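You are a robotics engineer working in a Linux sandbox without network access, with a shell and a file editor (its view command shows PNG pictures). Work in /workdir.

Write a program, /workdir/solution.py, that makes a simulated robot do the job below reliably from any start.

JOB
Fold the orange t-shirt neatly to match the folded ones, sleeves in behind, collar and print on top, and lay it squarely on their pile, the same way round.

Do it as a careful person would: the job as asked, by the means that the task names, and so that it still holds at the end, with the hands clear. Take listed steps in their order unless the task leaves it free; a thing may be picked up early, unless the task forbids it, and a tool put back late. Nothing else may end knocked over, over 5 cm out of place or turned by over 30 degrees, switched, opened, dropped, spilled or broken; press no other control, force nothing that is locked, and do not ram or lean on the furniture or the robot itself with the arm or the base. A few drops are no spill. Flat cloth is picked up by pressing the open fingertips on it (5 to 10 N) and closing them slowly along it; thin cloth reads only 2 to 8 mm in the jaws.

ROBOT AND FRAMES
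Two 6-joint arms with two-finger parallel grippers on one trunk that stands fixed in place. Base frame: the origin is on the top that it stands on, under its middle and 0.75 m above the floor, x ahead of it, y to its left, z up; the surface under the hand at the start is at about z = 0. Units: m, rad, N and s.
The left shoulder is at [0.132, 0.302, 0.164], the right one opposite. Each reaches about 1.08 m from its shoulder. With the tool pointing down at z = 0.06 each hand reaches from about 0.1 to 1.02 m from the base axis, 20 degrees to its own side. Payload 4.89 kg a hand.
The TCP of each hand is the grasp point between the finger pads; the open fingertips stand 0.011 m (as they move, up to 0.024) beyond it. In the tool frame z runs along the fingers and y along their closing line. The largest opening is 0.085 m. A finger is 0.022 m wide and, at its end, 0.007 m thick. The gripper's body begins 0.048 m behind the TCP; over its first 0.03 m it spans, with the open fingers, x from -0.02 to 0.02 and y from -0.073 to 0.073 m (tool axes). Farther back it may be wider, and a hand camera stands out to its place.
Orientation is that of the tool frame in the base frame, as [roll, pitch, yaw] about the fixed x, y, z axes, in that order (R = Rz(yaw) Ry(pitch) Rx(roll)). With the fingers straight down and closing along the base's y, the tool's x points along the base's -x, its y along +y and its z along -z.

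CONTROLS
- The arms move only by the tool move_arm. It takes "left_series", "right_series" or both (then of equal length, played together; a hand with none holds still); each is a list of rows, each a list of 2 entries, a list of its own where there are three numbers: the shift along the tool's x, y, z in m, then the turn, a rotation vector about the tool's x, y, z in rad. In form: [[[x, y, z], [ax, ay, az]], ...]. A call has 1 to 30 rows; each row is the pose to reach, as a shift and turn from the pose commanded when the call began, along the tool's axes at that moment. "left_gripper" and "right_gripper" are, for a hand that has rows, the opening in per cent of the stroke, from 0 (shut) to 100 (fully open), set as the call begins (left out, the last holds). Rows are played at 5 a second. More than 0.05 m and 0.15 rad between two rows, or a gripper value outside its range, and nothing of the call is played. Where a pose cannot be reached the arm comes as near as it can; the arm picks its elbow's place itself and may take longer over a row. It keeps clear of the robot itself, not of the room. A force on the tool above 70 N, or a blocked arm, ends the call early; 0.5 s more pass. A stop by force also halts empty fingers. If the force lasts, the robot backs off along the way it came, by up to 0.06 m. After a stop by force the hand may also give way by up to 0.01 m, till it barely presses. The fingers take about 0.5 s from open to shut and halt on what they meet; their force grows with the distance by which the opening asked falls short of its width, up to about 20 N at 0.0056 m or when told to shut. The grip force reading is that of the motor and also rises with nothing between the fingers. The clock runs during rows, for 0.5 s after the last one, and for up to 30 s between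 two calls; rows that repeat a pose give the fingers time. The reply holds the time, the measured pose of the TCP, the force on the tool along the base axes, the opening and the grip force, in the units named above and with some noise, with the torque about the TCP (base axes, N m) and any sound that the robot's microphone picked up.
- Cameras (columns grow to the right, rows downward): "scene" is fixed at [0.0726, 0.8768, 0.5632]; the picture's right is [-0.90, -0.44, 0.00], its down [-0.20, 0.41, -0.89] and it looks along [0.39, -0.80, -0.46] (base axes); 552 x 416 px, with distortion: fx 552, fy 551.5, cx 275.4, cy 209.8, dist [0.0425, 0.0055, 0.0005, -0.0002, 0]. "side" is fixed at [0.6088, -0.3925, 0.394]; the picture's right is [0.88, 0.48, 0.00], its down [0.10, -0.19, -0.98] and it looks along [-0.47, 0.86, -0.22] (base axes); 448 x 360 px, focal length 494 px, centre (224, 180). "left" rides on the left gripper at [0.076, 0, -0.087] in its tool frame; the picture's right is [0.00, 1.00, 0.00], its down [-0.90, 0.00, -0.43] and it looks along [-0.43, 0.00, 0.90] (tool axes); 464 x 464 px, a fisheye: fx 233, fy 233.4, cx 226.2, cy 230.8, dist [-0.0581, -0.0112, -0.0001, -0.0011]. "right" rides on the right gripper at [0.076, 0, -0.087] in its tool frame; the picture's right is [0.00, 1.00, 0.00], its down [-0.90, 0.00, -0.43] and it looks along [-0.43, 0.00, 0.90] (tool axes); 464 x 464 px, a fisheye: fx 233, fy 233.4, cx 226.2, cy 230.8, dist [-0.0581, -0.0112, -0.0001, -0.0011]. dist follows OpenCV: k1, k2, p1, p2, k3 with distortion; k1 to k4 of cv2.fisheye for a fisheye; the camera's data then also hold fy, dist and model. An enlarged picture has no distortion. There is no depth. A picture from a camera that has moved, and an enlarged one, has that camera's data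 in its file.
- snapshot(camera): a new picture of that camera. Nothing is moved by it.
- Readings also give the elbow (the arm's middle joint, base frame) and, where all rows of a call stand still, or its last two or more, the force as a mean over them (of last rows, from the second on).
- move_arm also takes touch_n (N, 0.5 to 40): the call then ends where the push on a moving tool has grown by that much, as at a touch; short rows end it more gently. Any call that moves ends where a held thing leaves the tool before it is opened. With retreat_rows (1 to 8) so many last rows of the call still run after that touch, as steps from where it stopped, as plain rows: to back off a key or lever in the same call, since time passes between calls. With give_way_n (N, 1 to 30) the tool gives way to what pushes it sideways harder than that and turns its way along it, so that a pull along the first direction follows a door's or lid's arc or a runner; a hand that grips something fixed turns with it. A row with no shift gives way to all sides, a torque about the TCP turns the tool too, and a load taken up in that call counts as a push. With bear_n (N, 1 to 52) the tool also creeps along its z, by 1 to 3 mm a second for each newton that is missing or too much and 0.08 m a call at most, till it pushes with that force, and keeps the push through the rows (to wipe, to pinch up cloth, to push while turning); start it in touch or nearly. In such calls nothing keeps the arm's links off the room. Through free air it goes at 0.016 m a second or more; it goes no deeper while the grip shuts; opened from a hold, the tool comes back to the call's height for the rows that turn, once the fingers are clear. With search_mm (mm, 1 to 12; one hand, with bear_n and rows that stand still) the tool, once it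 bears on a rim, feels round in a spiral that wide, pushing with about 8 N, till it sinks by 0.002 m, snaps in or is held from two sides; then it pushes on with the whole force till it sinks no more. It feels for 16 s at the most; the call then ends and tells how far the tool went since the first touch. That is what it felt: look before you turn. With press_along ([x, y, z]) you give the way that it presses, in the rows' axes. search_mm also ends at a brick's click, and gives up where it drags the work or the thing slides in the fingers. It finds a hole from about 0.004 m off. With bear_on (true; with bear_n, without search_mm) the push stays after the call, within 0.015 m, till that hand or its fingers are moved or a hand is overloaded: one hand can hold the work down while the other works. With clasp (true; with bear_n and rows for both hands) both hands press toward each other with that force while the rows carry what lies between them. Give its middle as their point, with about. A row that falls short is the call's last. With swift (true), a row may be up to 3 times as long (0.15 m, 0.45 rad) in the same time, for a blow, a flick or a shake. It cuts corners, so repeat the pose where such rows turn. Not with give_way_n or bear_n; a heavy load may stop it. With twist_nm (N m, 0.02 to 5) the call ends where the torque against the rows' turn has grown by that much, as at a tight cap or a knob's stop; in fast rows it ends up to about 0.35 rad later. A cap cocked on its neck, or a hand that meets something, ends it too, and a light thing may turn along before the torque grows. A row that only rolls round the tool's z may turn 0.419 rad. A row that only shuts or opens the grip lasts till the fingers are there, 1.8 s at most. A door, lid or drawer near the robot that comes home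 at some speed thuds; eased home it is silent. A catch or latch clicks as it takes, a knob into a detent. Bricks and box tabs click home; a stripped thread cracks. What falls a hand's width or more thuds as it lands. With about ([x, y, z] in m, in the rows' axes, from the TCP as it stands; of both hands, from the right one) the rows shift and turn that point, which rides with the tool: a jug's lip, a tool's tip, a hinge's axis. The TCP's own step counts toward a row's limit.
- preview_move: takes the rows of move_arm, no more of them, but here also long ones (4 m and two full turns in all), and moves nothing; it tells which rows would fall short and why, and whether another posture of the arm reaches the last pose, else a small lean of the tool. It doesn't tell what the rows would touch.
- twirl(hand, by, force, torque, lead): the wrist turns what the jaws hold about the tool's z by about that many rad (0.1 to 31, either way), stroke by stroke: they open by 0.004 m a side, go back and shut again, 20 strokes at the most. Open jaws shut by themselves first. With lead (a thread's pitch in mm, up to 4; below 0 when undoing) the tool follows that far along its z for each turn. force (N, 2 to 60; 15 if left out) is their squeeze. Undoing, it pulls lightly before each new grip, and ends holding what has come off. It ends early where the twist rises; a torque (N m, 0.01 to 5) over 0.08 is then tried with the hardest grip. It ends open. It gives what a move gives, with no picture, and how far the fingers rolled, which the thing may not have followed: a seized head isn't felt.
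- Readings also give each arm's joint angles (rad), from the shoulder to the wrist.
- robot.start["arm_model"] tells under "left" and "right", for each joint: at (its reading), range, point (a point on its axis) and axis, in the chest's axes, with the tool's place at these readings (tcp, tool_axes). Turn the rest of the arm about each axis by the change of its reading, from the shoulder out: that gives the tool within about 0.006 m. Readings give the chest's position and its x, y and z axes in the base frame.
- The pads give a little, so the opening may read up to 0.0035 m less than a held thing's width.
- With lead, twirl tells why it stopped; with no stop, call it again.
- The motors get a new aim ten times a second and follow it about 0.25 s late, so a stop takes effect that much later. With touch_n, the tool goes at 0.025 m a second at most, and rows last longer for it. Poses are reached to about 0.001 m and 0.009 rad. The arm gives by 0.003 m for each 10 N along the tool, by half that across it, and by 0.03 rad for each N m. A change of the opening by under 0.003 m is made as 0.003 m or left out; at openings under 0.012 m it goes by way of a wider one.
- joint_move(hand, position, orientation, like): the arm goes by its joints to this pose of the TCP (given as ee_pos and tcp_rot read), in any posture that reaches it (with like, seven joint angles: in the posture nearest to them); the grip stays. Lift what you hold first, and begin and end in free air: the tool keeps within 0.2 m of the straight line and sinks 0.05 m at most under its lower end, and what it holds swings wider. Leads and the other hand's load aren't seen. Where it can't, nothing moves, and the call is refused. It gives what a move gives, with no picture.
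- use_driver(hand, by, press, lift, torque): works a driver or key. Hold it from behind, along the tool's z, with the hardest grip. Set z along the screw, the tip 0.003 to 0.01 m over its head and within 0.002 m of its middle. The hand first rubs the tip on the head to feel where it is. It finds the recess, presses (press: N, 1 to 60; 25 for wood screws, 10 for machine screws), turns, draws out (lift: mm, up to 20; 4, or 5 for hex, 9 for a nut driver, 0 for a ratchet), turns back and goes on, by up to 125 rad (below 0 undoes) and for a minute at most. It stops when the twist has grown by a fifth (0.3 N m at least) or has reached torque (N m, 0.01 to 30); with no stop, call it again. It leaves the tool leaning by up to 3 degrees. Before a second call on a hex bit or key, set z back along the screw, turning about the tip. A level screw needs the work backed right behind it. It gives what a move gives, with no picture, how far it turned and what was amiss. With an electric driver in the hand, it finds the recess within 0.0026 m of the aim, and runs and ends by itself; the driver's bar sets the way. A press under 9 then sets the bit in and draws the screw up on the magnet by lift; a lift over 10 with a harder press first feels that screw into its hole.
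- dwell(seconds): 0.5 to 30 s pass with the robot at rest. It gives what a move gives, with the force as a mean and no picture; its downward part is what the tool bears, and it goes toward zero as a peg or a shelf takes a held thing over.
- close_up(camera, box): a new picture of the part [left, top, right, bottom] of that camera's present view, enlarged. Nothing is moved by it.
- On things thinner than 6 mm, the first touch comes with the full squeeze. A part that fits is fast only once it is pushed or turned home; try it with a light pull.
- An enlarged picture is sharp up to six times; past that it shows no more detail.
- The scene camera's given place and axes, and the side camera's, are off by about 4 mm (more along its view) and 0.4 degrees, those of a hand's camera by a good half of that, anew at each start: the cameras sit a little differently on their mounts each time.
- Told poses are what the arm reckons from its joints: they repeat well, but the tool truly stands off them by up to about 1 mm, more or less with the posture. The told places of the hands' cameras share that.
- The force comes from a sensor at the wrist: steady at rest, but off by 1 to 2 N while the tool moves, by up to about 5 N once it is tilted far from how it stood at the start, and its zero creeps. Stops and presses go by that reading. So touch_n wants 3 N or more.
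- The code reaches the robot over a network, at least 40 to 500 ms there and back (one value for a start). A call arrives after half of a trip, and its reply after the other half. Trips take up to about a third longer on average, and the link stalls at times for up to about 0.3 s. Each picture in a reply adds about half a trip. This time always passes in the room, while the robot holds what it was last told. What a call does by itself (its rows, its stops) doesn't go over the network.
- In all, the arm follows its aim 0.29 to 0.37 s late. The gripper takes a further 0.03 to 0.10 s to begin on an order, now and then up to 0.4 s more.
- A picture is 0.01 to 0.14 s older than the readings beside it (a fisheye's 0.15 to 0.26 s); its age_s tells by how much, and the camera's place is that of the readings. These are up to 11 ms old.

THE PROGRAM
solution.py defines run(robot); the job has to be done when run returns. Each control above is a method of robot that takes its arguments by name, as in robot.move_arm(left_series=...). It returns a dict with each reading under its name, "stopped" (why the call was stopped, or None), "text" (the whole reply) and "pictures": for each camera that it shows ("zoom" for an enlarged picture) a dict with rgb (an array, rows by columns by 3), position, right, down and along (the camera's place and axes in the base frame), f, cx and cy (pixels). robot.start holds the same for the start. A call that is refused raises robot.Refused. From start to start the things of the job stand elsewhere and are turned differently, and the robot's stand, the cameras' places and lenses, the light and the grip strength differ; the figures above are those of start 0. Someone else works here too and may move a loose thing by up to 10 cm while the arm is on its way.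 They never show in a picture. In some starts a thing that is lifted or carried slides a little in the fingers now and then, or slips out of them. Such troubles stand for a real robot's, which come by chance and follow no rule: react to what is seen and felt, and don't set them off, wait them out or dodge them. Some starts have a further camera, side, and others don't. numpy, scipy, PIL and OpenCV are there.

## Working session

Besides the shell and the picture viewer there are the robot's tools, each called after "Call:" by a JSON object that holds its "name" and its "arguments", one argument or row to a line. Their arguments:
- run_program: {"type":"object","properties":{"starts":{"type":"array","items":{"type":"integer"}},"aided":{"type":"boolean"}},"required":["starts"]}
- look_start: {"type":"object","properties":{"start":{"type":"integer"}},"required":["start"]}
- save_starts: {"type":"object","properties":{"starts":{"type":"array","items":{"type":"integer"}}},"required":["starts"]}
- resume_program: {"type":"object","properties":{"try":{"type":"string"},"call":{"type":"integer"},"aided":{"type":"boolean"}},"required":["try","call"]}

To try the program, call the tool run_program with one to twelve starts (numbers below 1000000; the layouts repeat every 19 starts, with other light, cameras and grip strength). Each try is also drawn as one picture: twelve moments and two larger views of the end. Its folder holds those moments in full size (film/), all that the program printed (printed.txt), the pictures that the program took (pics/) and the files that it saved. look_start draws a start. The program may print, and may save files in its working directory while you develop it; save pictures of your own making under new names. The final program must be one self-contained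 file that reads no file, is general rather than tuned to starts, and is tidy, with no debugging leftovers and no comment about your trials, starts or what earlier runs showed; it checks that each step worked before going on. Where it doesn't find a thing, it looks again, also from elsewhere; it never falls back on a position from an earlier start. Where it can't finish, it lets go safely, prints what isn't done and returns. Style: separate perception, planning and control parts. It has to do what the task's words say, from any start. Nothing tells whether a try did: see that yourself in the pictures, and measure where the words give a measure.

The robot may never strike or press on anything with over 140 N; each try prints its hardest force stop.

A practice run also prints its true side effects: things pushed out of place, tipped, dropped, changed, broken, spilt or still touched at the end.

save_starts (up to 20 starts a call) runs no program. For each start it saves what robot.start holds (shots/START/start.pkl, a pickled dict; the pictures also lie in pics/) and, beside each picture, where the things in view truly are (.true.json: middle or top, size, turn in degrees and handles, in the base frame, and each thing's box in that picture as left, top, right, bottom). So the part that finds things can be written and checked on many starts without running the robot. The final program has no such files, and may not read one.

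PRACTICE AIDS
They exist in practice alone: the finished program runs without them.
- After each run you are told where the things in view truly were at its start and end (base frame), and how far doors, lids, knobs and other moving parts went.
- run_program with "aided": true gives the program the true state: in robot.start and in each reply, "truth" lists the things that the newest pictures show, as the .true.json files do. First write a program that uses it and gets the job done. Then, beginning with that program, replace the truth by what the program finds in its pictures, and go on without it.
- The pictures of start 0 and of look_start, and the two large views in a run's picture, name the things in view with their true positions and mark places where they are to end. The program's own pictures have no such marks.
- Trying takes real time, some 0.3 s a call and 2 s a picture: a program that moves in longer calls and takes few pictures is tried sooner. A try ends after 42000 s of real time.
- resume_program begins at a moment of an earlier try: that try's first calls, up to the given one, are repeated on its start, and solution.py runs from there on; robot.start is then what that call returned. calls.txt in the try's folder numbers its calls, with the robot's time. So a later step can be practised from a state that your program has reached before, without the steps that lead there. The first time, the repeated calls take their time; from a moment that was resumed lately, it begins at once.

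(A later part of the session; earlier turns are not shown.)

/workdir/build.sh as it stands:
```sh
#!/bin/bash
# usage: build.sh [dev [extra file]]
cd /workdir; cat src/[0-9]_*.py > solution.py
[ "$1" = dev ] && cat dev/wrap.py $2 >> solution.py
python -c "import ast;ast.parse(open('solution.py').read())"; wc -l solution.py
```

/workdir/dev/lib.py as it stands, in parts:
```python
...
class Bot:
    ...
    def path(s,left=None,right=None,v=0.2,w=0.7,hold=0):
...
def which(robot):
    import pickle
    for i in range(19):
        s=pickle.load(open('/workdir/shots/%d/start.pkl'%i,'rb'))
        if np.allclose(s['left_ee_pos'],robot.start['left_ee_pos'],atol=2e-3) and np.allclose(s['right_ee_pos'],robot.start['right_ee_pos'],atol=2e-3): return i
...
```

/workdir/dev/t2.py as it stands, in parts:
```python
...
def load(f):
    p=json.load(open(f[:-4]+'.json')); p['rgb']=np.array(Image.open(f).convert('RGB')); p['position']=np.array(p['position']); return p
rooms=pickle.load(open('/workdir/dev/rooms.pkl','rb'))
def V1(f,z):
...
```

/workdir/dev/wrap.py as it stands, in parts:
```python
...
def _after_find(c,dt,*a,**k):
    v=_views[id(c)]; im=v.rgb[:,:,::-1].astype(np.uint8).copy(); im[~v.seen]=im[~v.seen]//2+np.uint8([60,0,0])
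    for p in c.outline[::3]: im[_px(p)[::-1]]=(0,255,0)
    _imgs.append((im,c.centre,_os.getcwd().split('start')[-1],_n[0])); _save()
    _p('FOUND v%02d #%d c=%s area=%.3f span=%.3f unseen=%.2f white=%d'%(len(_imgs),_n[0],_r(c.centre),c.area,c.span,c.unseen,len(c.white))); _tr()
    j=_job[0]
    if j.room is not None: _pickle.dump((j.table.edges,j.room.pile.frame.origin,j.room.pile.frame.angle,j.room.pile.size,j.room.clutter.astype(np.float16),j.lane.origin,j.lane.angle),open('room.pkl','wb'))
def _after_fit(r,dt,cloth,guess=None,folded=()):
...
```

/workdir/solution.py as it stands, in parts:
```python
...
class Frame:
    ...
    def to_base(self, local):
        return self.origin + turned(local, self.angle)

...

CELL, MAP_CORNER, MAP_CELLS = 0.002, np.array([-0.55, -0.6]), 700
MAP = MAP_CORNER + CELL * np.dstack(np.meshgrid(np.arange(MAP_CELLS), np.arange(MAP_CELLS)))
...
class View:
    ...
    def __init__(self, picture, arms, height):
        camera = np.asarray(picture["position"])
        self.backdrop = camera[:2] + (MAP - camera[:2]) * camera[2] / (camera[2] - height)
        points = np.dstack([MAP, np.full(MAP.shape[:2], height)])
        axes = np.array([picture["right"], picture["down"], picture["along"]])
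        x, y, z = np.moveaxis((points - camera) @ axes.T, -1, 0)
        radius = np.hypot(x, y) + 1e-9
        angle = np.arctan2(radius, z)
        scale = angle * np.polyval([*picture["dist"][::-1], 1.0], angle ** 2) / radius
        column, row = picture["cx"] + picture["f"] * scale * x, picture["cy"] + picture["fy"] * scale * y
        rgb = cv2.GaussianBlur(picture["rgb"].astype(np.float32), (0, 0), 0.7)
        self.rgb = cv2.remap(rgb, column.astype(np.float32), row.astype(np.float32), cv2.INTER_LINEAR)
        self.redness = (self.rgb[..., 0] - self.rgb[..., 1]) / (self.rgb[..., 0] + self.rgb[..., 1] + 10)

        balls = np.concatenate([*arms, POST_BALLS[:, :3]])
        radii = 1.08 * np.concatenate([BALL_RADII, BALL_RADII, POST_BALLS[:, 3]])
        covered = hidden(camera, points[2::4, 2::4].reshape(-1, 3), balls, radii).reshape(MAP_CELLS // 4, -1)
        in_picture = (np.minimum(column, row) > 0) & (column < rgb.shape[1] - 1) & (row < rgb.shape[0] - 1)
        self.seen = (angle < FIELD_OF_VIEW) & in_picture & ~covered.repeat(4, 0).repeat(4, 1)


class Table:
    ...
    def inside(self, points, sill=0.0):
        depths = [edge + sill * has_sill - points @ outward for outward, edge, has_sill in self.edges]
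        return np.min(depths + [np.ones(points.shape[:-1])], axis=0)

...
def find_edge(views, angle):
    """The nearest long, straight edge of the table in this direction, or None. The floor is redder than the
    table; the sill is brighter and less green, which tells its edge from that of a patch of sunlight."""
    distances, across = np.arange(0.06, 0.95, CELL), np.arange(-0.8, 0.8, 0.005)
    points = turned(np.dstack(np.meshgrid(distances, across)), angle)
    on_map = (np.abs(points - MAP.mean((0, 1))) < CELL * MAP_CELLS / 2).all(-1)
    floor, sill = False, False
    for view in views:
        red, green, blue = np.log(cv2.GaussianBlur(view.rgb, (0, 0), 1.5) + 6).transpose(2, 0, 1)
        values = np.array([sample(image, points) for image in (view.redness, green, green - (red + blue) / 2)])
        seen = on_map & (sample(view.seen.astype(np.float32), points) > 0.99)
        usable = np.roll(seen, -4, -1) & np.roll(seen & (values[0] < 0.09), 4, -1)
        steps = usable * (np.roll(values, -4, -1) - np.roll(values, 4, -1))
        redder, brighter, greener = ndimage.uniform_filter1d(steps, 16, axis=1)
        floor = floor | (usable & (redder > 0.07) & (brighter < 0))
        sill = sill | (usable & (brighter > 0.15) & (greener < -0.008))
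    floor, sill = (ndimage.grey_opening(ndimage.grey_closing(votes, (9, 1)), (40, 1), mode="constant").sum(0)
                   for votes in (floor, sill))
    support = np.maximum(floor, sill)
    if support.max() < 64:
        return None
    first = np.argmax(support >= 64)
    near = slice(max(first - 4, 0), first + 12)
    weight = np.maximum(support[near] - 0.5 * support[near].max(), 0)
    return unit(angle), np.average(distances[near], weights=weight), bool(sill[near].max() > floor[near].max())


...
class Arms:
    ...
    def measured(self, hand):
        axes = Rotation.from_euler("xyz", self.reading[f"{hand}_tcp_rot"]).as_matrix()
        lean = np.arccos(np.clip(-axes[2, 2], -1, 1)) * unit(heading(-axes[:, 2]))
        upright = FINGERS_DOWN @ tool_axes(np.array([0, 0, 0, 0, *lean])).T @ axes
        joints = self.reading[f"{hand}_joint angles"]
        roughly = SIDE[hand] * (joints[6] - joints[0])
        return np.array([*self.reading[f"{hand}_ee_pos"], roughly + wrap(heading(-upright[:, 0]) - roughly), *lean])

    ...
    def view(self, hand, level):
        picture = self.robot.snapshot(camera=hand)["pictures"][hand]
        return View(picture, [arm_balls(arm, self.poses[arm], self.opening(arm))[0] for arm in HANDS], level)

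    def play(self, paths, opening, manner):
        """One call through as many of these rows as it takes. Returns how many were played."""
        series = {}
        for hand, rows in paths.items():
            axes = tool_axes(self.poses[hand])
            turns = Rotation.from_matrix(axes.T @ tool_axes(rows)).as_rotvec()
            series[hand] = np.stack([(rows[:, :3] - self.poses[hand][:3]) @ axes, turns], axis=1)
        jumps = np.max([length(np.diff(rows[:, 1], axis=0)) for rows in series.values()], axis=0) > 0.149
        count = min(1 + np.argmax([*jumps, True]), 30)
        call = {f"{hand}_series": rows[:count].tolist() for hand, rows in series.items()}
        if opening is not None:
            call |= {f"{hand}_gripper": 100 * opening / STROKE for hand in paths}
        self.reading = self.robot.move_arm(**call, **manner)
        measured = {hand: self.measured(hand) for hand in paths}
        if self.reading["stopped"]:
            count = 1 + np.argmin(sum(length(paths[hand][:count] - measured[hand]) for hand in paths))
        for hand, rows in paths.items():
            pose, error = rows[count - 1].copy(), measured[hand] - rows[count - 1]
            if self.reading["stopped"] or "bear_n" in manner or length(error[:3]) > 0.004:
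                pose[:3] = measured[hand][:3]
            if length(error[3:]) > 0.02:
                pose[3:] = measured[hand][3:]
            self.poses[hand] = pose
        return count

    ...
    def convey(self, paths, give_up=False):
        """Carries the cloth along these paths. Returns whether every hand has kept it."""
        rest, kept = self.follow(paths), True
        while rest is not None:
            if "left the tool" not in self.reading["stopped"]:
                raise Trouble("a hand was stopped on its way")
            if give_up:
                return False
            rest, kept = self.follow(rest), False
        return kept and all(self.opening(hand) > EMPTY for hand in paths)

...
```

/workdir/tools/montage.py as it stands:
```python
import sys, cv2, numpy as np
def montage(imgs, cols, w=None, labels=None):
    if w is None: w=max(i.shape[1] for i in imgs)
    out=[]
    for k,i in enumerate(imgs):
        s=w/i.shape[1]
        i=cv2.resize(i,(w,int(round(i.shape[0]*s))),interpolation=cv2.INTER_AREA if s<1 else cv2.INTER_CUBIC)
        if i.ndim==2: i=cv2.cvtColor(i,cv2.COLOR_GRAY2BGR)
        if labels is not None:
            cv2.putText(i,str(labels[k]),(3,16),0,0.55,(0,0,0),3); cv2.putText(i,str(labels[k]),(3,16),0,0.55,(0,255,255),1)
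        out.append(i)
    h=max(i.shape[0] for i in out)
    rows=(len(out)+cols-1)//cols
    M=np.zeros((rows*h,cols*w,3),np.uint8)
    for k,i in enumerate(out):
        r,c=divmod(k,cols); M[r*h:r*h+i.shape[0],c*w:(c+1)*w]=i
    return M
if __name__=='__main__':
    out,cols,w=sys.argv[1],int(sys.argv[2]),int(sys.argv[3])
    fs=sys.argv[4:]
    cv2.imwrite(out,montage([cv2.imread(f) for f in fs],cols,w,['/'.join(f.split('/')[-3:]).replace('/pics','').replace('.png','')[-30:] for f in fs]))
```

```bash
cd /workdir; wc -l src/*; cat > dev/mock.py <<'E'
import sys,os,pickle,numpy as np,cv2,time
from scipy.spatial.transform import Rotation as Rot
i=int(sys.argv[1]); SLIP=[int(x) for x in sys.argv[2:]]
os.makedirs('/tmp/mock_start%d'%i,exist_ok=True); os.chdir('/tmp/mock_start%d'%i)
S={}; exec(open('/workdir/solution.py').read(),S)
start=pickle.load(open('/workdir/shots/%d/start.pkl'%i,'rb')); edges,po,pa,ps,cl,hc=pickle.load(open('/workdir/dev/rooms.pkl','rb'))[i]
MAP,Frame=S['MAP'],S['Frame']; T=S['Table'](edges)
class Mock:
    class Refused(Exception): pass
    def __init__(s):
        s.start=start; s.t=0; s.stage=0; s.o={h:0.085 for h in('left','right')}; s.shut=0; s.nc=0
        s.p={h:np.array(start[h+'_ee_pos']) for h in s.o}; s.R={h:Rot.from_euler('xyz',start[h+'_tcp_rot']).as_matrix() for h in s.o}; s.yaw={h:0. for h in s.o}
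    def reply(s,stopped=None):
        r={'t':s.t,'text':'','stopped':stopped}
        for h in s.o:
            r|={h+'_ee_pos':s.p[h].tolist(),h+'_tcp_rot':Rot.from_matrix(s.R[h]).as_euler('xyz').tolist(),h+'_opening':s.o[h],h+'_force':[0,0,0],h+'_joint angles':[0]*6+[S['SIDE'][h]*s.yaw[h]]}
        return r
    def move_arm(s,**k):
        stop=None; hs=[h for h in s.o if h+'_series' in k]; n=len(k[hs[0]+'_series']); assert 1<=n<=30
        if s.shut and n>6:
            s.nc+=1
            if s.nc in SLIP: n=n//2; stop='the held thing left the tool'
        if 'touch_n' in k: n=max(1,n-1); stop='the force on the tool changed'
        for h in hs:
            rows=np.array(k[h+'_series']); a=np.concatenate([np.zeros((1,2,3)),rows]); assert np.isfinite(a).all()
            assert np.linalg.norm(np.diff(a[:,0],axis=0),axis=1).max()<=0.05; Rs=Rot.from_rotvec(a[:,1]); assert (Rs[:-1].inv()*Rs[1:]).magnitude().max()<=0.15
            for j in range(1,n+1):
                y=np.arctan2(*-(s.R[h]@Rs[j].as_matrix())[1::-1,0]); s.yaw[h]+=S['wrap'](y-s.yaw[h])
            s.p[h]=s.p[h]+s.R[h]@rows[n-1,0]; s.R[h]=s.R[h]@Rs[n].as_matrix()
            if h+'_gripper' in k:
                g=k[h+'_gripper']; assert 0<=g<=100; s.o[h]=max(0.003,g*0.00085)
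                if g==0: s.shut=1
                elif s.shut==1: s.shut=0; s.stage+=1
                elif s.shut==2: s.shut=0
        if stop and 'left the' in stop: s.o[hs[0]]=0; s.shut=2 if s.stage==5 else 1
        s.t+=0.2*n+0.7; return s.reply(stop)
    def texture(s):
        im=np.zeros((700,700,3),np.uint8)+np.uint8([90,48,25]); im[T.inside(MAP,0.13)>0]=(200,195,195); im[T.inside(MAP)>0]=(128,132,125)
        def poly(F,P,c=(200,85,55)): cv2.fillPoly(im,[np.round((F.to_base(np.array(P,float))-S['MAP_CORNER'])/0.002).astype(np.int32)],c)
        def box(F,a,b,w,c=(200,85,55)): poly(F,[(a,w),(b,w),(b,-w),(a,-w)],c)
        def packet(F): box(F,-0.11,0.11,0.09); box(F,-0.08,0.02,0.03,(240,240,240))
        packet(Frame(po,pa)); L=S['_job'][0].lane; k=s.stage
        up=[(0,0.155),(0.255,0.16),(0.27,0.17),(0.3,0.21),(0.36,0.2),(0.403,0.125),(0.435,0.055)]; fo=[(0,0.088),(0.418,0.088),(0.435,0.055)]
        def mir(P): return [(a,-b) for a,b in P[::-1]]
        if k==0: F=Frame(hc,1.7); poly(F,0.082*S['unit'](np.arange(20)*np.pi/10)); box(F,0,0.125,0.03)
        if k==1: poly(L,[(0.12,0.11),(0.3,0.08),(0.42,0),(0.3,-0.08),(0.12,-0.11)])
        if k==2: poly(L,[(0.08,0.155),(0.33,0.16),(0.37,0.19),(0.37,-0.19),(0.33,-0.16),(0.08,-0.155)])
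        if k==3: poly(L,up+mir(up))
        if k==4: poly(L,fo+mir(up))
        if k==5: poly(L,fo+mir(fo))
        if k==6: packet(Frame(L.to_base((0.105,0)),L.angle+np.pi))
        return im
    def snapshot(s,camera):
        h=camera; c0=start['pictures'][h]; R0=Rot.from_euler('xyz',start[h+'_tcp_rot']).as_matrix(); M=s.R[h]@R0.T; c=dict(c0)
        c['position']=s.p[h]+M@(np.array(c0['position'])-start[h+'_ee_pos'])
        for k in('right','down','along'): c[k]=M@c0[k]
        u,v=np.meshgrid(np.arange(464),np.arange(464)); x,y=(u-c['cx'])/c['f'],(v-c['cy'])/c['fy']; r=np.hypot(x,y)+1e-9
        A=np.linspace(0,1.25,200); a=np.interp(r,A*np.polyval([*c['dist'][::-1],1],A**2),A)
        d=np.dstack([np.sin(a)*x/r,np.sin(a)*y/r,np.cos(a)])@np.array([c['right'],c['down'],c['along']])
        P=c['position'][:2]+d[...,:2]*((0.01-c['position'][2])/np.minimum(d[...,2],-0.01))[...,None]; q=((P-S['MAP_CORNER'])/0.002).astype(np.float32)
        c['rgb']=cv2.remap(s.texture(),q[...,0],q[...,1],1,borderMode=cv2.BORDER_REPLICATE)
        return s.reply()|{'pictures':{h:c}}
S['run'](Mock())
E
export OMP_NUM_THREADS=1 OPENBLAS_NUM_THREADS=1; python dev/mock.py 7 & python dev/mock.py 0; wait; grep -v '^  #' /tmp/mock_start7/log.txt | cut -c1-200
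```

```text
  191 src/0_head.py
  302 src/1_perception.py
  390 src/2_planning.py
  323 src/3_control.py
 1206 total
9 s real, t=134
14 s real, t=159
Mon Dec 28 09:14:08 2026
TABLE ['45:0.448', '135:0.382', '-45:0.440w']
  view left [0.32, 0.18, 0.33, -0.0, -0.02, -0.02] cpu 0.1
FOUND v01 #7 c=[0.245, 0.17] area=0.022 span=0.199 unseen=0.00 white=0
PACKET None
  view right [-0.21, -0.05, 0.31, -0.0, -0.02, -0.02] cpu 0.1
FOUND v02 #9 c=[-0.288, -0.05] area=0.036 span=0.267 unseen=0.00 white=1452
PACKET ([-0.288, -0.05], -11.7, [0.207, 0.17])
LANE [0.472, 0.099] -143
FIT () [0.16, 0.167] 9.7 misfit 0.272
STEP plan_draw_out after #9 t=10
CARRY cost 0.0 gap 0.080 cpu 0.1 r [0.246, 0.159] yaw -40 lean [0.0, 0.0]
  transit cpu 0.4
  view right [0.28, 0.05, 0.36, 2.24, -0.04, -0.02] cpu 0.1
FOUND v03 #19 c=[0.284, -0.044] area=0.046 span=0.338 unseen=0.00 white=0
FIT () [0.199, 0.009] -44.2 misfit 0.242
STEP plan_corner_lift after #19 t=31
CARRY cost 2.6 gap 0.014 cpu 1.4 r [0.424, -0.062] yaw 127 lean [0.0, 0.0] l [0.307, 0.094] yaw -53 lean [0.0, 0.0]
  view left [0.37, -0.05, 0.37, -0.92, -0.04, 0.01] cpu 0.1
FOUND v04 #31 c=[0.29, -0.039] area=0.097 span=0.453 unseen=0.01 white=0
FIT () [0.197, 0.099] -57.1 misfit 0.094
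STEP plan_hem_lift after #31 t=51
CARRY cost 0.8 gap 0.027 cpu 0.4 r [0.485, -0.068] yaw 37 lean [-0.08, -0.06] l [0.318, 0.154] yaw 37 lean [0.0, 0.0]
  view right [0.37, 0.05, 0.36, 0.64, 0.05, 0.06] cpu 0.1
  view right [0.35, -0.1, 0.4, -0.91, 0.01, 0.01] cpu 0.1
  view right [0.23, 0.02, 0.4, 2.33, -0.01, -0.01] cpu 0.1
FOUND v05 #47 c=[0.299, -0.033] area=0.146 span=0.515 unseen=0.01 white=0
FIT () [0.474, 0.099] -143.0 misfit 0.005
STEP plan_side_fold after #47 t=81
CARRY cost 0.1 gap 0.033 cpu 0.2 l [0.552, -0.026] yaw 37 lean [0.0, 0.0] r [0.353, -0.245] yaw 37 lean [0.0, 0.0]
  view left [0.37, 0.01, 0.36, 0.66, 0.0, 0.02] cpu 0.1
  view right [0.23, 0.06, 0.35, 2.18, 0.04, 0.0] cpu 0.1
  view left [0.29, -0.11, 0.4, -1.27, 0.03, -0.04] cpu 0.1
FOUND v06 #61 c=[0.276, -0.001] area=0.113 span=0.489 unseen=0.01 white=0
FIT (1,) [0.474, 0.1] -142.6 misfit 0.005
STEP plan_side_fold after #61 t=102
CARRY cost 1.2 gap 0.015 cpu 0.3 l [0.375, 0.208] yaw -143 lean [0.0, 0.0] r [0.107, 0.075] yaw 37 lean [0.24, 0.18]
  view right [0.35, 0.05, 0.36, 0.64, 0.03, -0.01] cpu 0.1
FOUND v07 #71 c=[0.3, -0.033] area=0.079 span=0.465 unseen=0.00 white=0
FIT (1, -1) [0.475, 0.099] -143.0 misfit 0.004
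STEP plan_half_fold after #71 t=117
CARRY cost 2.6 gap 0.015 cpu 2.4 r [0.176, -0.214] yaw 127 lean [-0.12, 0.16] l [0.091, -0.103] yaw -143 lean [0.16, 0.12]
  view right [0.34, 0.09, 0.31, 2.22, -0.0, -0.01] cpu 0.1
FOUND v08 #81 c=[0.388, 0.036] area=0.040 span=0.280 unseen=0.00 white=1554
PACKET ([0.388, 0.035], 37.1, [0.22, 0.179])
  view right [-0.36, -0.03, 0.3, 2.9, -0.12, -0.05] cpu 0.1
  transit cpu 0.4
FOUND v09 #83 c=[-0.288, -0.05] area=0.036 span=0.265 unseen=0.00 white=1444
PACKET ([-0.288, -0.05], -11.6, [0.207, 0.17])
STEP plan_tow after #83 t=139
CARRY cost 0.1 gap 0.033 cpu 0.1 r [0.306, -0.026] yaw 127 lean [0.0, 0.0]
  view right [-0.21, -0.05, 0.29, 0.07, -0.02, 0.01] cpu 0.1
FOUND v10 #93 c=[-0.288, -0.05] area=0.032 span=0.250 unseen=0.00 white=1298
PACKET ([-0.288, -0.05], -11.6, [0.196, 0.16])<string>:1267: RuntimeWarning: overflow encountered in cast
<string>:1267: RuntimeWarning: overflow encountered in cast
```

```bash
cd /workdir; export OMP_NUM_THREADS=1 OPENBLAS_NUM_THREADS=1; sed -i 's/j.room.clutter.astype(np.float16)/np.minimum(j.room.clutter,9).astype(np.float16)/' dev/wrap.py; ./build.sh dev; (python dev/mock.py 12 1 3 9; python dev/mock.py 3 2 5 8) & (python dev/mock.py 13 4 7; python dev/mock.py 8 10; python dev/mock.py 16 11); wait; grep -hE 'TROUBLE|Error|STOP the held|MOVED|Traceback' /tmp/mock_start{12,3,13,8,16,0}/log.txt | cut -c1-100
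```

```text
1297 solution.py
11 s real, t=129
11 s real, t=130
11 s real, t=142
11 s real, t=142
11 s real, t=131
  #14 t=16.2 (0s) n=28 l [0.419, 0.311, 0.32] o=0.0000 F=[0, 0, 0] STOP the held thing left the tool
  #25 t=32.3 (0s) n=12 l [0.508, 0.271, 0.258] o=0.0000 F=[0, 0, 0] r [0.342, 0.148, 0.258] o=0.0030
  #80 t=119.5 (0s) n=30 r [0.642, -0.063, 0.075] o=0.0000 F=[0, 0, 0] STOP the held thing left the t
  #25 t=38.1 (0s) n=12 l [0.311, 0.143, 0.258] o=0.0000 F=[0, 0, 0] r [0.457, -0.003, 0.258] o=0.003
  #48 t=78.2 (0s) n=10 l [0.551, 0.092, 0.077] o=0.0000 F=[0, 0, 0] r [0.343, -0.115, 0.123] o=0.003
  #81 t=129.8 (0s) n=30 l [0.093, -0.262, 0.075] o=0.0000 F=[0, 0, 0] STOP the held thing left the t
  #36 t=53.6 (0s) n=30 l [0.628, 0.003, 0.52] o=0.0000 F=[0, 0, 0] r [0.409, -0.161, 0.52] o=0.0030 
  #57 t=83.7 (0s) n=10 l [0.212, 0.182, 0.075] o=0.0000 F=[0, 0, 0] r [0.394, -0.058, 0.122] o=0.003
```

Call:
{"name": "run_program", "arguments": {
  "starts": [57,58,60,62,63,64,65,69,70,72,73,74],
  "aided": true
}}

```text
start 57: the program ran to its end; ended at 179 s after 82 calls; force stops 0; side effects: none; picture: runs/018_start57/film.png
truly, at the start (base frame, m): orange t-shirt middle [0.285, 0.34, 0.034], its own corners (two of the hem, then the upper outer ends) [[0.365, 0.335, 0.001], [0.293, 0.332, 0.001], [0.243, 0.441, 0.001], [0.331, 0.273, 0.001]], the middle of its top edge [0.206, 0.361, 0.01], 18% lying open; window handle middle [0.779, 0.006, 0.377], turned to 0.0 degrees (shut 0.0, open 90.0)
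truly, at the end (base frame, m): orange t-shirt middle [0.097, -0.227, 0.056], its own corners (two of the hem, then the upper outer ends) [[0.195, -0.261, 0.049], [0.19, -0.292, 0.059], [0.008, -0.274, 0.053], [0.07, -0.185, 0.05]], the middle of its top edge [0.187, -0.274, 0.047], 25% lying open; folded orange t-shirt middle [0.115, -0.224, 0.031], turned -111.0 degrees; folded orange t-shirt middle [0.121, -0.223, 0.01], turned -112.0 degrees; red plug middle [0.212, -0.441, 0.007], turned 90.0 degrees; red plug middle [0.212, -0.483, 0.007], turned 90.0 degrees; green plug middle [0.212, -0.524, 0.007], turned 90.0 degrees; green plug middle [0.212, -0.566, 0.007], turned 90.0 degrees; red patch lead middle [0.341, -0.462, 0.003]
truly, parts that move: window handle turns from 0 (shut) to 90 (open) degrees: 0 at the start, 0 to 0 on the way, 0 at the end; window sash turns from 0 (shut) to 80 (open) degrees: 0 at the start, 0 to 0 on the way, 0 at the end; synthesizer tune knob turns from 0 (shut) to 270 (open) degrees: 135 at the start, 135 to 135 on the way, 135 at the end; synthesizer speed knob turns from 0 (shut) to 270 (open) degrees: 135 at the start, 135 to 135 on the way, 135 at the end; synthesizer decay knob turns from 0 (shut) to 270 (open) degrees: 135 at the start, 135 to 135 on the way, 135 at the end
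3008 s real, t=178

start 58: the program ran to its end; ended at 191 s after 81 calls; force stops 0; side effects: none; picture: runs/018_start58/film.png
truly, at the start (base frame, m): orange t-shirt middle [0.376, 0.096, 0.034], its own corners (two of the hem, then the upper outer ends) [[0.44, 0.049, 0.001], [0.378, 0.085, 0.001], [0.396, 0.204, 0.001], [0.378, 0.015, 0.001]], the middle of its top edge [0.32, 0.157, 0.01], 18% lying open; window handle middle [0.414, -0.405, 0.377], turned to 0.0 degrees (shut 0.0, open 90.0)
truly, at the end (base frame, m): orange t-shirt middle [-0.277, -0.051, 0.055], its own corners (two of the hem, then the upper outer ends) [[-0.159, -0.057, 0.055], [-0.19, -0.117, 0.059], [-0.358, -0.071, 0.051], [-0.321, -0.063, 0.05]], the middle of its top edge [-0.178, -0.096, 0.048], 25% lying open; folded orange t-shirt middle [-0.269, -0.055, 0.031], turned -116.0 degrees; folded orange t-shirt middle [-0.252, -0.061, 0.01], turned -118.0 degrees; red plug middle [-0.304, -0.32, 0.007], turned 45.0 degrees
truly, parts that move: window handle turns from 0 (shut) to 90 (open) degrees: 0 at the start, 0 to 0 on the way, 0 at the end; window sash turns from 0 (shut) to 80 (open) degrees: 0 at the start, 0 to 0 on the way, 0 at the end
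2945 s real, t=191

start 60: the program ran to its end; ended at 195 s after 92 calls; force stops 0; side effects: none; picture: runs/018_start60/film.png
truly, at the start (base frame, m): orange t-shirt middle [0.36, 0.197, 0.034], its own corners (two of the hem, then the upper outer ends) [[0.409, 0.135, 0.001], [0.359, 0.186, 0.001], [0.407, 0.296, 0.001], [0.34, 0.118, 0.001]], the middle of its top edge [0.322, 0.27, 0.01], 18% lying open; window handle middle [0.414, -0.334, 0.377], turned to 0.0 degrees (shut 0.0, open 90.0)
truly, at the end (base frame, m): orange t-shirt middle [-0.217, -0.031, 0.055], its own corners (two of the hem, then the upper outer ends) [[-0.174, -0.056, 0.05], [-0.217, -0.077, 0.05], [-0.27, -0.113, 0.065], [-0.182, -0.079, 0.05]], the middle of its top edge [-0.141, -0.108, 0.021], 27% lying open; folded orange t-shirt middle [-0.232, -0.019, 0.031], turned -137.0 degrees; folded orange t-shirt middle [-0.221, -0.036, 0.01], turned -140.0 degrees; red plug middle [-0.304, -0.249, 0.007], turned 45.0 degrees; red plug middle [-0.333, -0.279, 0.007], turned 45.0 degrees; green plug middle [-0.362, -0.308, 0.007], turned 45.0 degrees; red patch lead middle [-0.227, -0.356, 0.003]; green plug middle [-0.392, -0.337, 0.007], turned 45.0 degrees
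truly, parts that move: window handle turns from 0 (shut) to 90 (open) degrees: 0 at the start, 0 to 0 on the way, 0 at the end; window sash turns from 0 (shut) to 80 (open) degrees: 0 at the start, 0 to 0 on the way, 0 at the end; synthesizer tune knob turns from 0 (shut) to 270 (open) degrees: 135 at the start, 135 to 135 on the way, 135 at the end; synthesizer speed knob turns from 0 (shut) to 270 (open) degrees: 135 at the start, 135 to 135 on the way, 135 at the end
Not done: the shirt does not lie squarely on the pile.
3037 s real, t=195

start 62: the program ran to its end; ended at 73 s after 32 calls; force stops 0; side effects: none; picture: runs/018_start62/film.png
truly, at the start (base frame, m): orange t-shirt middle [0.396, 0.334, 0.034], its own corners (two of the hem, then the upper outer ends) [[0.467, 0.37, 0.001], [0.406, 0.331, 0.001], [0.308, 0.4, 0.001], [0.469, 0.3, 0.001]], the middle of its top edge [0.316, 0.312, 0.01], 18% lying open; window handle middle [0.779, 0.006, 0.377], turned to 0.0 degrees (shut 0.0, open 90.0)
truly, at the end (base frame, m): orange t-shirt middle [0.28, 0.186, 0.015], its own corners (two of the hem, then the upper outer ends) [[0.233, 0.319, 0.021], [0.343, 0.316, 0.002], [0.39, 0.272, 0.012], [0.162, 0.065, 0.02]], the middle of its top edge [0.298, 0.135, 0.026], 41% lying open; window handle middle [0.779, 0.006, 0.377], turned to 0.0 degrees (shut 0.0, open 90.0)
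truly, parts that move: window handle turns from 0 (shut) to 90 (open) degrees: 0 at the start, 0 to 0 on the way, 0 at the end; window sash turns from 0 (shut) to 80 (open) degrees: 0 at the start, 0 to 0 on the way, 0 at the end
Not done: the arms have no room to handle the shirt where it lies.
1450 s real, t=73

start 63: the program ran to its end; ended at 197 s after 80 calls; force stops 0; side effects: none; picture: runs/018_start63/film.png
truly, at the start (base frame, m): orange t-shirt middle [0.302, 0.142, 0.034], its own corners (two of the hem, then the upper outer ends) [[0.349, 0.077, 0.001], [0.301, 0.131, 0.001], [0.353, 0.238, 0.001], [0.28, 0.064, 0.001]], the middle of its top edge [0.267, 0.217, 0.01], 18% lying open
truly, at the end (base frame, m): orange t-shirt middle [-0.245, -0.007, 0.056], its own corners (two of the hem, then the upper outer ends) [[-0.141, -0.057, 0.056], [-0.176, -0.089, 0.058], [-0.322, -0.073, 0.056], [-0.252, 0.051, 0.061]], the middle of its top edge [-0.169, -0.075, 0.056], 25% lying open; folded orange t-shirt middle [-0.24, -0.024, 0.031], turned -133.0 degrees; folded orange t-shirt middle [-0.232, -0.028, 0.01], turned -135.0 degrees; red plug middle [-0.304, -0.32, 0.007], turned 45.0 degrees; red plug middle [-0.333, -0.35, 0.007], turned 45.0 degrees
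truly, parts that move: window handle turns from 0 (shut) to 90 (open) degrees: 0 at the start, 0 to 0 on the way, 0 at the end; window sash turns from 0 (shut) to 80 (open) degrees: 0 at the start, 0 to 0 on the way, 0 at the end; synthesizer tune knob turns from 0 (shut) to 270 (open) degrees: 135 at the start, 135 to 135 on the way, 135 at the end
3100 s real, t=196

start 64: the program ran to its end; ended at 165 s after 82 calls; force stops 0; side effects: none; picture: runs/018_start64/film.png
truly, at the start (base frame, m): orange t-shirt middle [0.245, 0.155, 0.034], its own corners (two of the hem, then the upper outer ends) [[0.301, 0.099, 0.001], [0.245, 0.144, 0.001], [0.28, 0.259, 0.001], [0.235, 0.075, 0.001]], the middle of its top edge [0.198, 0.224, 0.01], 18% lying open
truly, at the end (base frame, m): orange t-shirt middle [-0.298, -0.064, 0.056], its own corners (two of the hem, then the upper outer ends) [[-0.231, -0.071, 0.053], [-0.257, -0.107, 0.054], [-0.285, -0.068, 0.057], [-0.271, -0.103, 0.053]], the middle of its top edge [-0.185, -0.11, 0.043], 27% lying open; folded orange t-shirt middle [-0.286, -0.051, 0.031], turned -102.0 degrees; folded orange t-shirt middle [-0.282, -0.053, 0.01], turned -104.0 degrees; red plug middle [-0.374, -0.32, 0.007], turned 45.0 degrees; red plug middle [-0.404, -0.35, 0.007], turned 45.0 degrees
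truly, parts that move: window handle turns from 0 (shut) to 90 (open) degrees: 0 at the start, 0 to 0 on the way, 0 at the end; window sash turns from 0 (shut) to 80 (open) degrees: 0 at the start, 0 to 0 on the way, 0 at the end
2595 s real, t=165

start 65: the program ran to its end; ended at 165 s after 82 calls; force stops 0; side effects: none; picture: runs/018_start65/film.png
truly, at the start (base frame, m): orange t-shirt middle [0.34, 0.191, 0.034], its own corners (two of the hem, then the upper outer ends) [[0.389, 0.128, 0.001], [0.34, 0.18, 0.001], [0.389, 0.289, 0.001], [0.32, 0.112, 0.001]], the middle of its top edge [0.304, 0.265, 0.009], 18% lying open
truly, at the end (base frame, m): orange t-shirt middle [-0.225, -0.09, 0.059], its own corners (two of the hem, then the upper outer ends) [[-0.14, -0.133, 0.052], [-0.155, -0.161, 0.062], [-0.309, -0.095, 0.065], [-0.204, -0.036, 0.053]], the middle of its top edge [-0.159, -0.171, 0.061], 24% lying open; folded orange t-shirt middle [-0.206, -0.097, 0.031], turned -133.0 degrees; folded orange t-shirt middle [-0.198, -0.102, 0.01], turned -135.0 degrees; red plug middle [-0.304, -0.32, 0.007], turned 45.0 degrees
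truly, parts that move: window handle turns from 0 (shut) to 90 (open) degrees: 0 at the start, 0 to 0 on the way, 0 at the end; window sash turns from 0 (shut) to 80 (open) degrees: 0 at the start, 0 to 0 on the way, 0 at the end
2813 s real, t=165

start 69: the program ran to its end; ended at 88 s after 45 calls; force stops 0; side effects: none; picture: runs/018_start69/film.png
truly, at the start (base frame, m): orange t-shirt middle [0.449, 0.492, 0.034], its own corners (two of the hem, then the upper outer ends) [[0.526, 0.512, 0.001], [0.459, 0.487, 0.001], [0.378, 0.575, 0.001], [0.514, 0.442, 0.001]], the middle of its top edge [0.367, 0.487, 0.01], 18% lying open; folded orange t-shirt middle [0.185, -0.069, 0.031], turned -89.0 degrees; folded orange t-shirt middle [0.193, -0.067, 0.01], turned -90.0 degrees
truly, at the end (base frame, m): orange t-shirt middle [0.466, 0.149, 0.005], its own corners (two of the hem, then the upper outer ends) [[0.211, 0.236, 0.002], [0.437, 0.412, 0.002], [0.659, 0.173, 0.001], [0.397, -0.072, 0.01]], the middle of its top edge [0.584, -0.005, 0.002], 91% lying open; folded orange t-shirt middle [0.185, -0.069, 0.031], turned -89.0 degrees; folded orange t-shirt middle [0.193, -0.067, 0.01], turned -90.0 degrees
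truly, parts that move: window handle turns from 0 (shut) to 90 (open) degrees: 0 at the start, 0 to 0 on the way, 0 at the end
Not done: a hand could not get to its place.
1764 s real, t=88

start 70: the program ran to its end; ended at 154 s after 71 calls; force stops 0; side effects: none; picture: runs/018_start70/film.png
truly, at the start (base frame, m): orange t-shirt middle [0.273, 0.338, 0.034], its own corners (two of the hem, then the upper outer ends) [[0.346, 0.368, 0.001], [0.283, 0.334, 0.001], [0.19, 0.41, 0.001], [0.344, 0.298, 0.001]], the middle of its top edge [0.192, 0.321, 0.01], 18% lying open; window handle middle [0.779, 0.006, 0.377], turned to 0.0 degrees (shut 0.0, open 90.0)
truly, at the end (base frame, m): orange t-shirt middle [0.336, 0.174, 0.015], its own corners (two of the hem, then the upper outer ends) [[0.277, 0.219, 0.009], [0.312, 0.251, 0.01], [0.379, 0.212, 0.009], [0.264, 0.148, 0.017]], the middle of its top edge [0.266, 0.262, 0.002], 26% lying open; folded orange t-shirt middle [0.141, -0.206, 0.01], turned -112.0 degrees; folded orange t-shirt middle [0.135, -0.206, 0.031], turned -110.0 degrees
truly, parts that move: window handle turns from 0 (shut) to 90 (open) degrees: 0 at the start, 0 to 0 on the way, 0 at the end; window sash turns from 0 (shut) to 80 (open) degrees: 0 at the start, 0 to 0 on the way, 0 at the end
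Not done: a hand could not get to its place.
2504 s real, t=154

start 72: the program ran to its end; ended at 153 s after 76 calls; force stops 0; side effects: none; picture: runs/018_start72/film.png
truly, at the start (base frame, m): orange t-shirt middle [0.347, 0.184, 0.034], its own corners (two of the hem, then the upper outer ends) [[0.399, 0.123, 0.001], [0.347, 0.173, 0.001], [0.39, 0.284, 0.001], [0.331, 0.104, 0.001]], the middle of its top edge [0.306, 0.256, 0.01], 18% lying open; window handle middle [0.414, -0.334, 0.377], turned to 0.0 degrees (shut 0.0, open 90.0)
truly, at the end (base frame, m): orange t-shirt middle [0.43, 0.116, 0.016], its own corners (two of the hem, then the upper outer ends) [[0.469, 0.174, 0.012], [0.503, 0.149, 0.013], [0.477, 0.016, 0.007], [0.47, 0.164, 0.009]], the middle of its top edge [0.485, 0.127, 0.037], 25% lying open; folded orange t-shirt middle [-0.198, -0.056, 0.031], turned -144.0 degrees; folded orange t-shirt middle [-0.197, -0.065, 0.01], turned -146.0 degrees; red plug middle [-0.304, -0.249, 0.007], turned 45.0 degrees
truly, parts that move: window handle turns from 0 (shut) to 90 (open) degrees: 0 at the start, 0 to 0 on the way, -0 at the end; window sash turns from 0 (shut) to 80 (open) degrees: 0 at the start, 0 to 0 on the way, 0 at the end
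Not done: the arms have no room to handle the shirt where it lies.
2465 s real, t=152

start 73: the program ran to its end; ended at 144 s after 78 calls; force stops 0; side effects: none; picture: runs/018_start73/film.png
truly, at the start (base frame, m): orange t-shirt middle [0.318, 0.357, 0.034], its own corners (two of the hem, then the upper outer ends) [[0.397, 0.371, 0.001], [0.327, 0.351, 0.001], [0.253, 0.445, 0.001], [0.379, 0.303, 0.001]], the middle of its top edge [0.236, 0.358, 0.01], 18% lying open; window handle middle [0.779, 0.006, 0.377], turned to 0.0 degrees (shut 0.0, open 90.0); folded orange t-shirt middle [0.128, -0.183, 0.031], turned -76.0 degrees
truly, at the end (base frame, m): orange t-shirt middle [0.4, 0.095, 0.008], its own corners (two of the hem, then the upper outer ends) [[0.238, 0.244, 0.025], [0.28, 0.287, 0.018], [0.507, 0.033, 0.017], [0.49, 0.03, 0.044]], the middle of its top edge [0.515, -0.059, 0.002], 50% lying open; folded orange t-shirt middle [0.128, -0.183, 0.031], turned -76.0 degrees; folded orange t-shirt middle [0.136, -0.174, 0.01], turned -78.0 degrees
truly, parts that move: window handle turns from 0 (shut) to 90 (open) degrees: 0 at the start, 0 to 0 on the way, 0 at the end
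Not done: the fingers came up empty.
2383 s real, t=144

start 74: the program ran to its end; ended at 205 s after 88 calls; force stops 0; side effects: none; picture: runs/018_start74/film.png
truly, at the start (base frame, m): orange t-shirt middle [0.318, 0.128, 0.034], its own corners (two of the hem, then the upper outer ends) [[0.391, 0.096, 0.001], [0.323, 0.118, 0.001], [0.313, 0.237, 0.001], [0.338, 0.049, 0.001]], the middle of its top edge [0.25, 0.175, 0.01], 18% lying open; window handle middle [0.343, -0.405, 0.377], turned to 0.0 degrees (shut 0.0, open 90.0)
truly, at the end (base frame, m): orange t-shirt middle [-0.198, -0.064, 0.041], its own corners (two of the hem, then the upper outer ends) [[-0.021, -0.066, 0.005], [-0.058, -0.174, 0.01], [-0.157, 0.053, 0.003], [-0.161, -0.031, 0.042]], the middle of its top edge [-0.352, -0.004, 0.062], 40% lying open; folded orange t-shirt middle [-0.271, -0.053, 0.031], turned -116.0 degrees; folded orange t-shirt middle [-0.26, -0.054, 0.01], turned -118.0 degrees; red plug middle [-0.374, -0.32, 0.007], turned 45.0 degrees; red plug middle [-0.404, -0.35, 0.007], turned 45.0 degrees
truly, parts that move: window handle turns from 0 (shut) to 90 (open) degrees: 0 at the start, 0 to 0 on the way, 0 at the end; window sash turns from 0 (shut) to 80 (open) degrees: 0 at the start, 0 to 0 on the way, 0 at the end
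Not done: the shirt does not lie squarely on the pile.
3141 s real, t=205
```

```bash
cd /workdir; cat > tools/sheet.py <<'E'
import sys,glob,cv2,numpy as np
sys.path.insert(0,'/workdir/tools')
from montage import montage
# sheet.py width first last dirs...
w,a,b=map(int,sys.argv[1:4]); ims=[]; rows=[]
for d in sys.argv[4:]:
    fs=sorted(glob.glob(d+'/v*.png')); fs=fs[a:b] if b else fs[a:]
    rows.append([cv2.imread(f) for f in fs])
n=max(map(len,rows))
for r in rows: ims+=r+[np.zeros((320,320,3),np.uint8)]*(n-len(r))
cv2.imwrite('/workdir/viz/a.png',montage(ims,n,w))
E
for d in runs/018_*; do echo "== $d"; grep -E 'LANE|TROUBLE|STOP the held|left the tool|MOVED|NOTE|REFUSED|Traceback' $d/log.txt | sed -E 's/.*(#[0-9]+ t=[0-9.]+).*(NOTE|STOP)/\1 \2/' | cut -c1-230; done; python tools/sheet.py 200 2 11 runs/018_start{57,58,60,62,63,64}
```

```text
== runs/018_start57
LANE [0.512, 0.224] -127
== runs/018_start58
LANE [0.51, 0.107] -142
== runs/018_start60
LANE [0.488, 0.162] -135
MOVED?
== runs/018_start62
LANE [0.52, 0.229] -127
#24 t=53.4 STOP stopped in row 3 (right hand): the held thing left the tool; the commanded pose is now the measured one
TROUBLE in plan_carry : the arms have no room to handle the shirt where it lies
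== runs/018_start63
LANE [0.514, 0.107] -142
== runs/018_start64
LANE [0.471, 0.107] -142
== runs/018_start65
LANE [0.522, 0.121] -135
== runs/018_start69
LANE [0.327, 0.327] -52
#42 t=84.2 NOTE right hand out of reach, approached as far as the arm can: row 1 (row 1: the arm would meet the other arm; short by 0.014 m and 0.035 rad)
#43 t=85.8 NOTE right hand out of reach, approached as far as the arm can: row 1 (row 1: the arm would meet the other arm; short by 0.033 m and 0.0 rad)
#44 t=86.8 NOTE right hand out of reach, approached as far as the arm can: row 1 (row 1: the arm would meet the other arm; short by 0.024 m and 0.0 rad)
TROUBLE in travel : a hand could not get to its place
TROUBLE in find : a hand could not get to its place
== runs/018_start70
LANE [0.279, 0.243] -53
#68 t=150.4 NOTE right hand out of reach, approached as far as the arm can: row 1 (row 1: the arm would meet the other arm; short by 0.02 m and 0.052 rad)
#69 t=152.3 NOTE right hand out of reach, approached as far as the arm can: row 1 (row 1: the arm would meet the other arm; short by 0.03 m and 0.0 rad)
#70 t=153.2 NOTE stops so far: 1
TROUBLE in travel : a hand could not get to its place
TROUBLE in find : a hand could not get to its place
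#71 t=154.1 NOTE stops so far: 2
== runs/018_start72
LANE [0.494, 0.163] -135
#44 t=93.7 NOTE stops so far: 1
#45 t=94.7 NOTE stops so far: 1
#46 t=96.3 NOTE stops so far: 1
#47 t=98.2 NOTE stops so far: 2
#48 t=99.4 NOTE stops so far: 2
#49 t=100.4 NOTE stops so far: 2
#50 t=102.1 NOTE stops so far: 2
#51 t=104.9 NOTE stops so far: 2
#52 t=106.1 NOTE stops so far: 2
#53 t=107.5 NOTE stops so far: 2
#54 t=110.2 NOTE stops so far: 2
#56 t=114.3 NOTE stops so far: 2
#58 t=116.0 NOTE stops so far: 2
#59 t=117.7 NOTE stops so far: 2
#60 t=120.5 NOTE stops so far: 2
#61 t=121.6 NOTE stops so far: 2
#62 t=123.2 NOTE stops so far: 2
#63 t=125.9 NOTE stops so far: 2
#65 t=131.2 NOTE stops so far: 2
#67 t=133.0 NOTE stops so far: 2
#68 t=134.7 NOTE stops so far: 2
#69 t=139.1 NOTE stops so far: 2
#70 t=140.3 NOTE stops so far: 2
#71 t=141.7 NOTE stops so far: 2
#72 t=144.9 NOTE stops so far: 2
#74 t=150.4 NOTE stops so far: 2
TROUBLE in plan_carry : the arms have no room to handle the shirt where it lies
#76 t=152.4 NOTE stops so far: 2
== runs/018_start73
LANE [0.267, 0.266] -53
#40 t=80.4 NOTE right hand out of reach, approached as far as the arm can: row 1 (row 1: the arm would meet the other arm; short by 0.015 m and 0.0 rad)
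#41 t=82.2 NOTE left hand out of reach, approached as far as the arm can: row 1 (row 1: the arm would meet the other arm; short by 0.022 m and 0.0 rad)
#65 t=127.8 NOTE right hand out of reach, approached as far as the arm can: row 2 (row 2: the arm would meet the other arm; short by 0.022 m and 0.035 rad)
#68 t=131.5 NOTE right hand out of reach, approached as far as the arm can: row 1 (row 1: the arm would meet the other arm; short by 0.006 m and 0.017 rad)
#69 t=132.6 NOTE right hand out of reach, approached as far as the arm can: row 1 (row 1: the arm would meet the other arm; short by 0.013 m and 0.0 rad)
#70 t=133.6 NOTE right hand out of reach, approached as far as the arm can: row 1 (row 1: the arm would meet the robot's body; short by 0.0 m and 0.0 rad)
#72 t=136.4 NOTE right hand out of reach, approached as far as the arm can: row 1 (row 1: the arm would meet the other arm; short by 0.007 m and 0.0 rad)
#73 t=137.4 NOTE right hand out of reach, approached as far as the arm can: row 1 (row 1: the arm would meet the other arm; short by 0.013 m and 0.0 rad)
#74 t=138.5 NOTE right hand out of reach, approached as far as the arm can: row 1 (row 1: the arm would meet the robot's body; short by 0.0 m and 0.0 rad)
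#77 t=142.7 NOTE left hand out of reach, approached as far as the arm can: row 1 (row 1: the arm would meet the other arm; short by 0.019 m and 0.0 rad)
TROUBLE in grasp : the fingers came up empty
#78 t=143.9 NOTE left hand out of reach, approached as far as the arm can: row 2 (row 2: the arm would meet the other arm; short by 0.026 m and 0.0 rad)
== runs/018_start74
LANE [0.471, 0.106] -142
```

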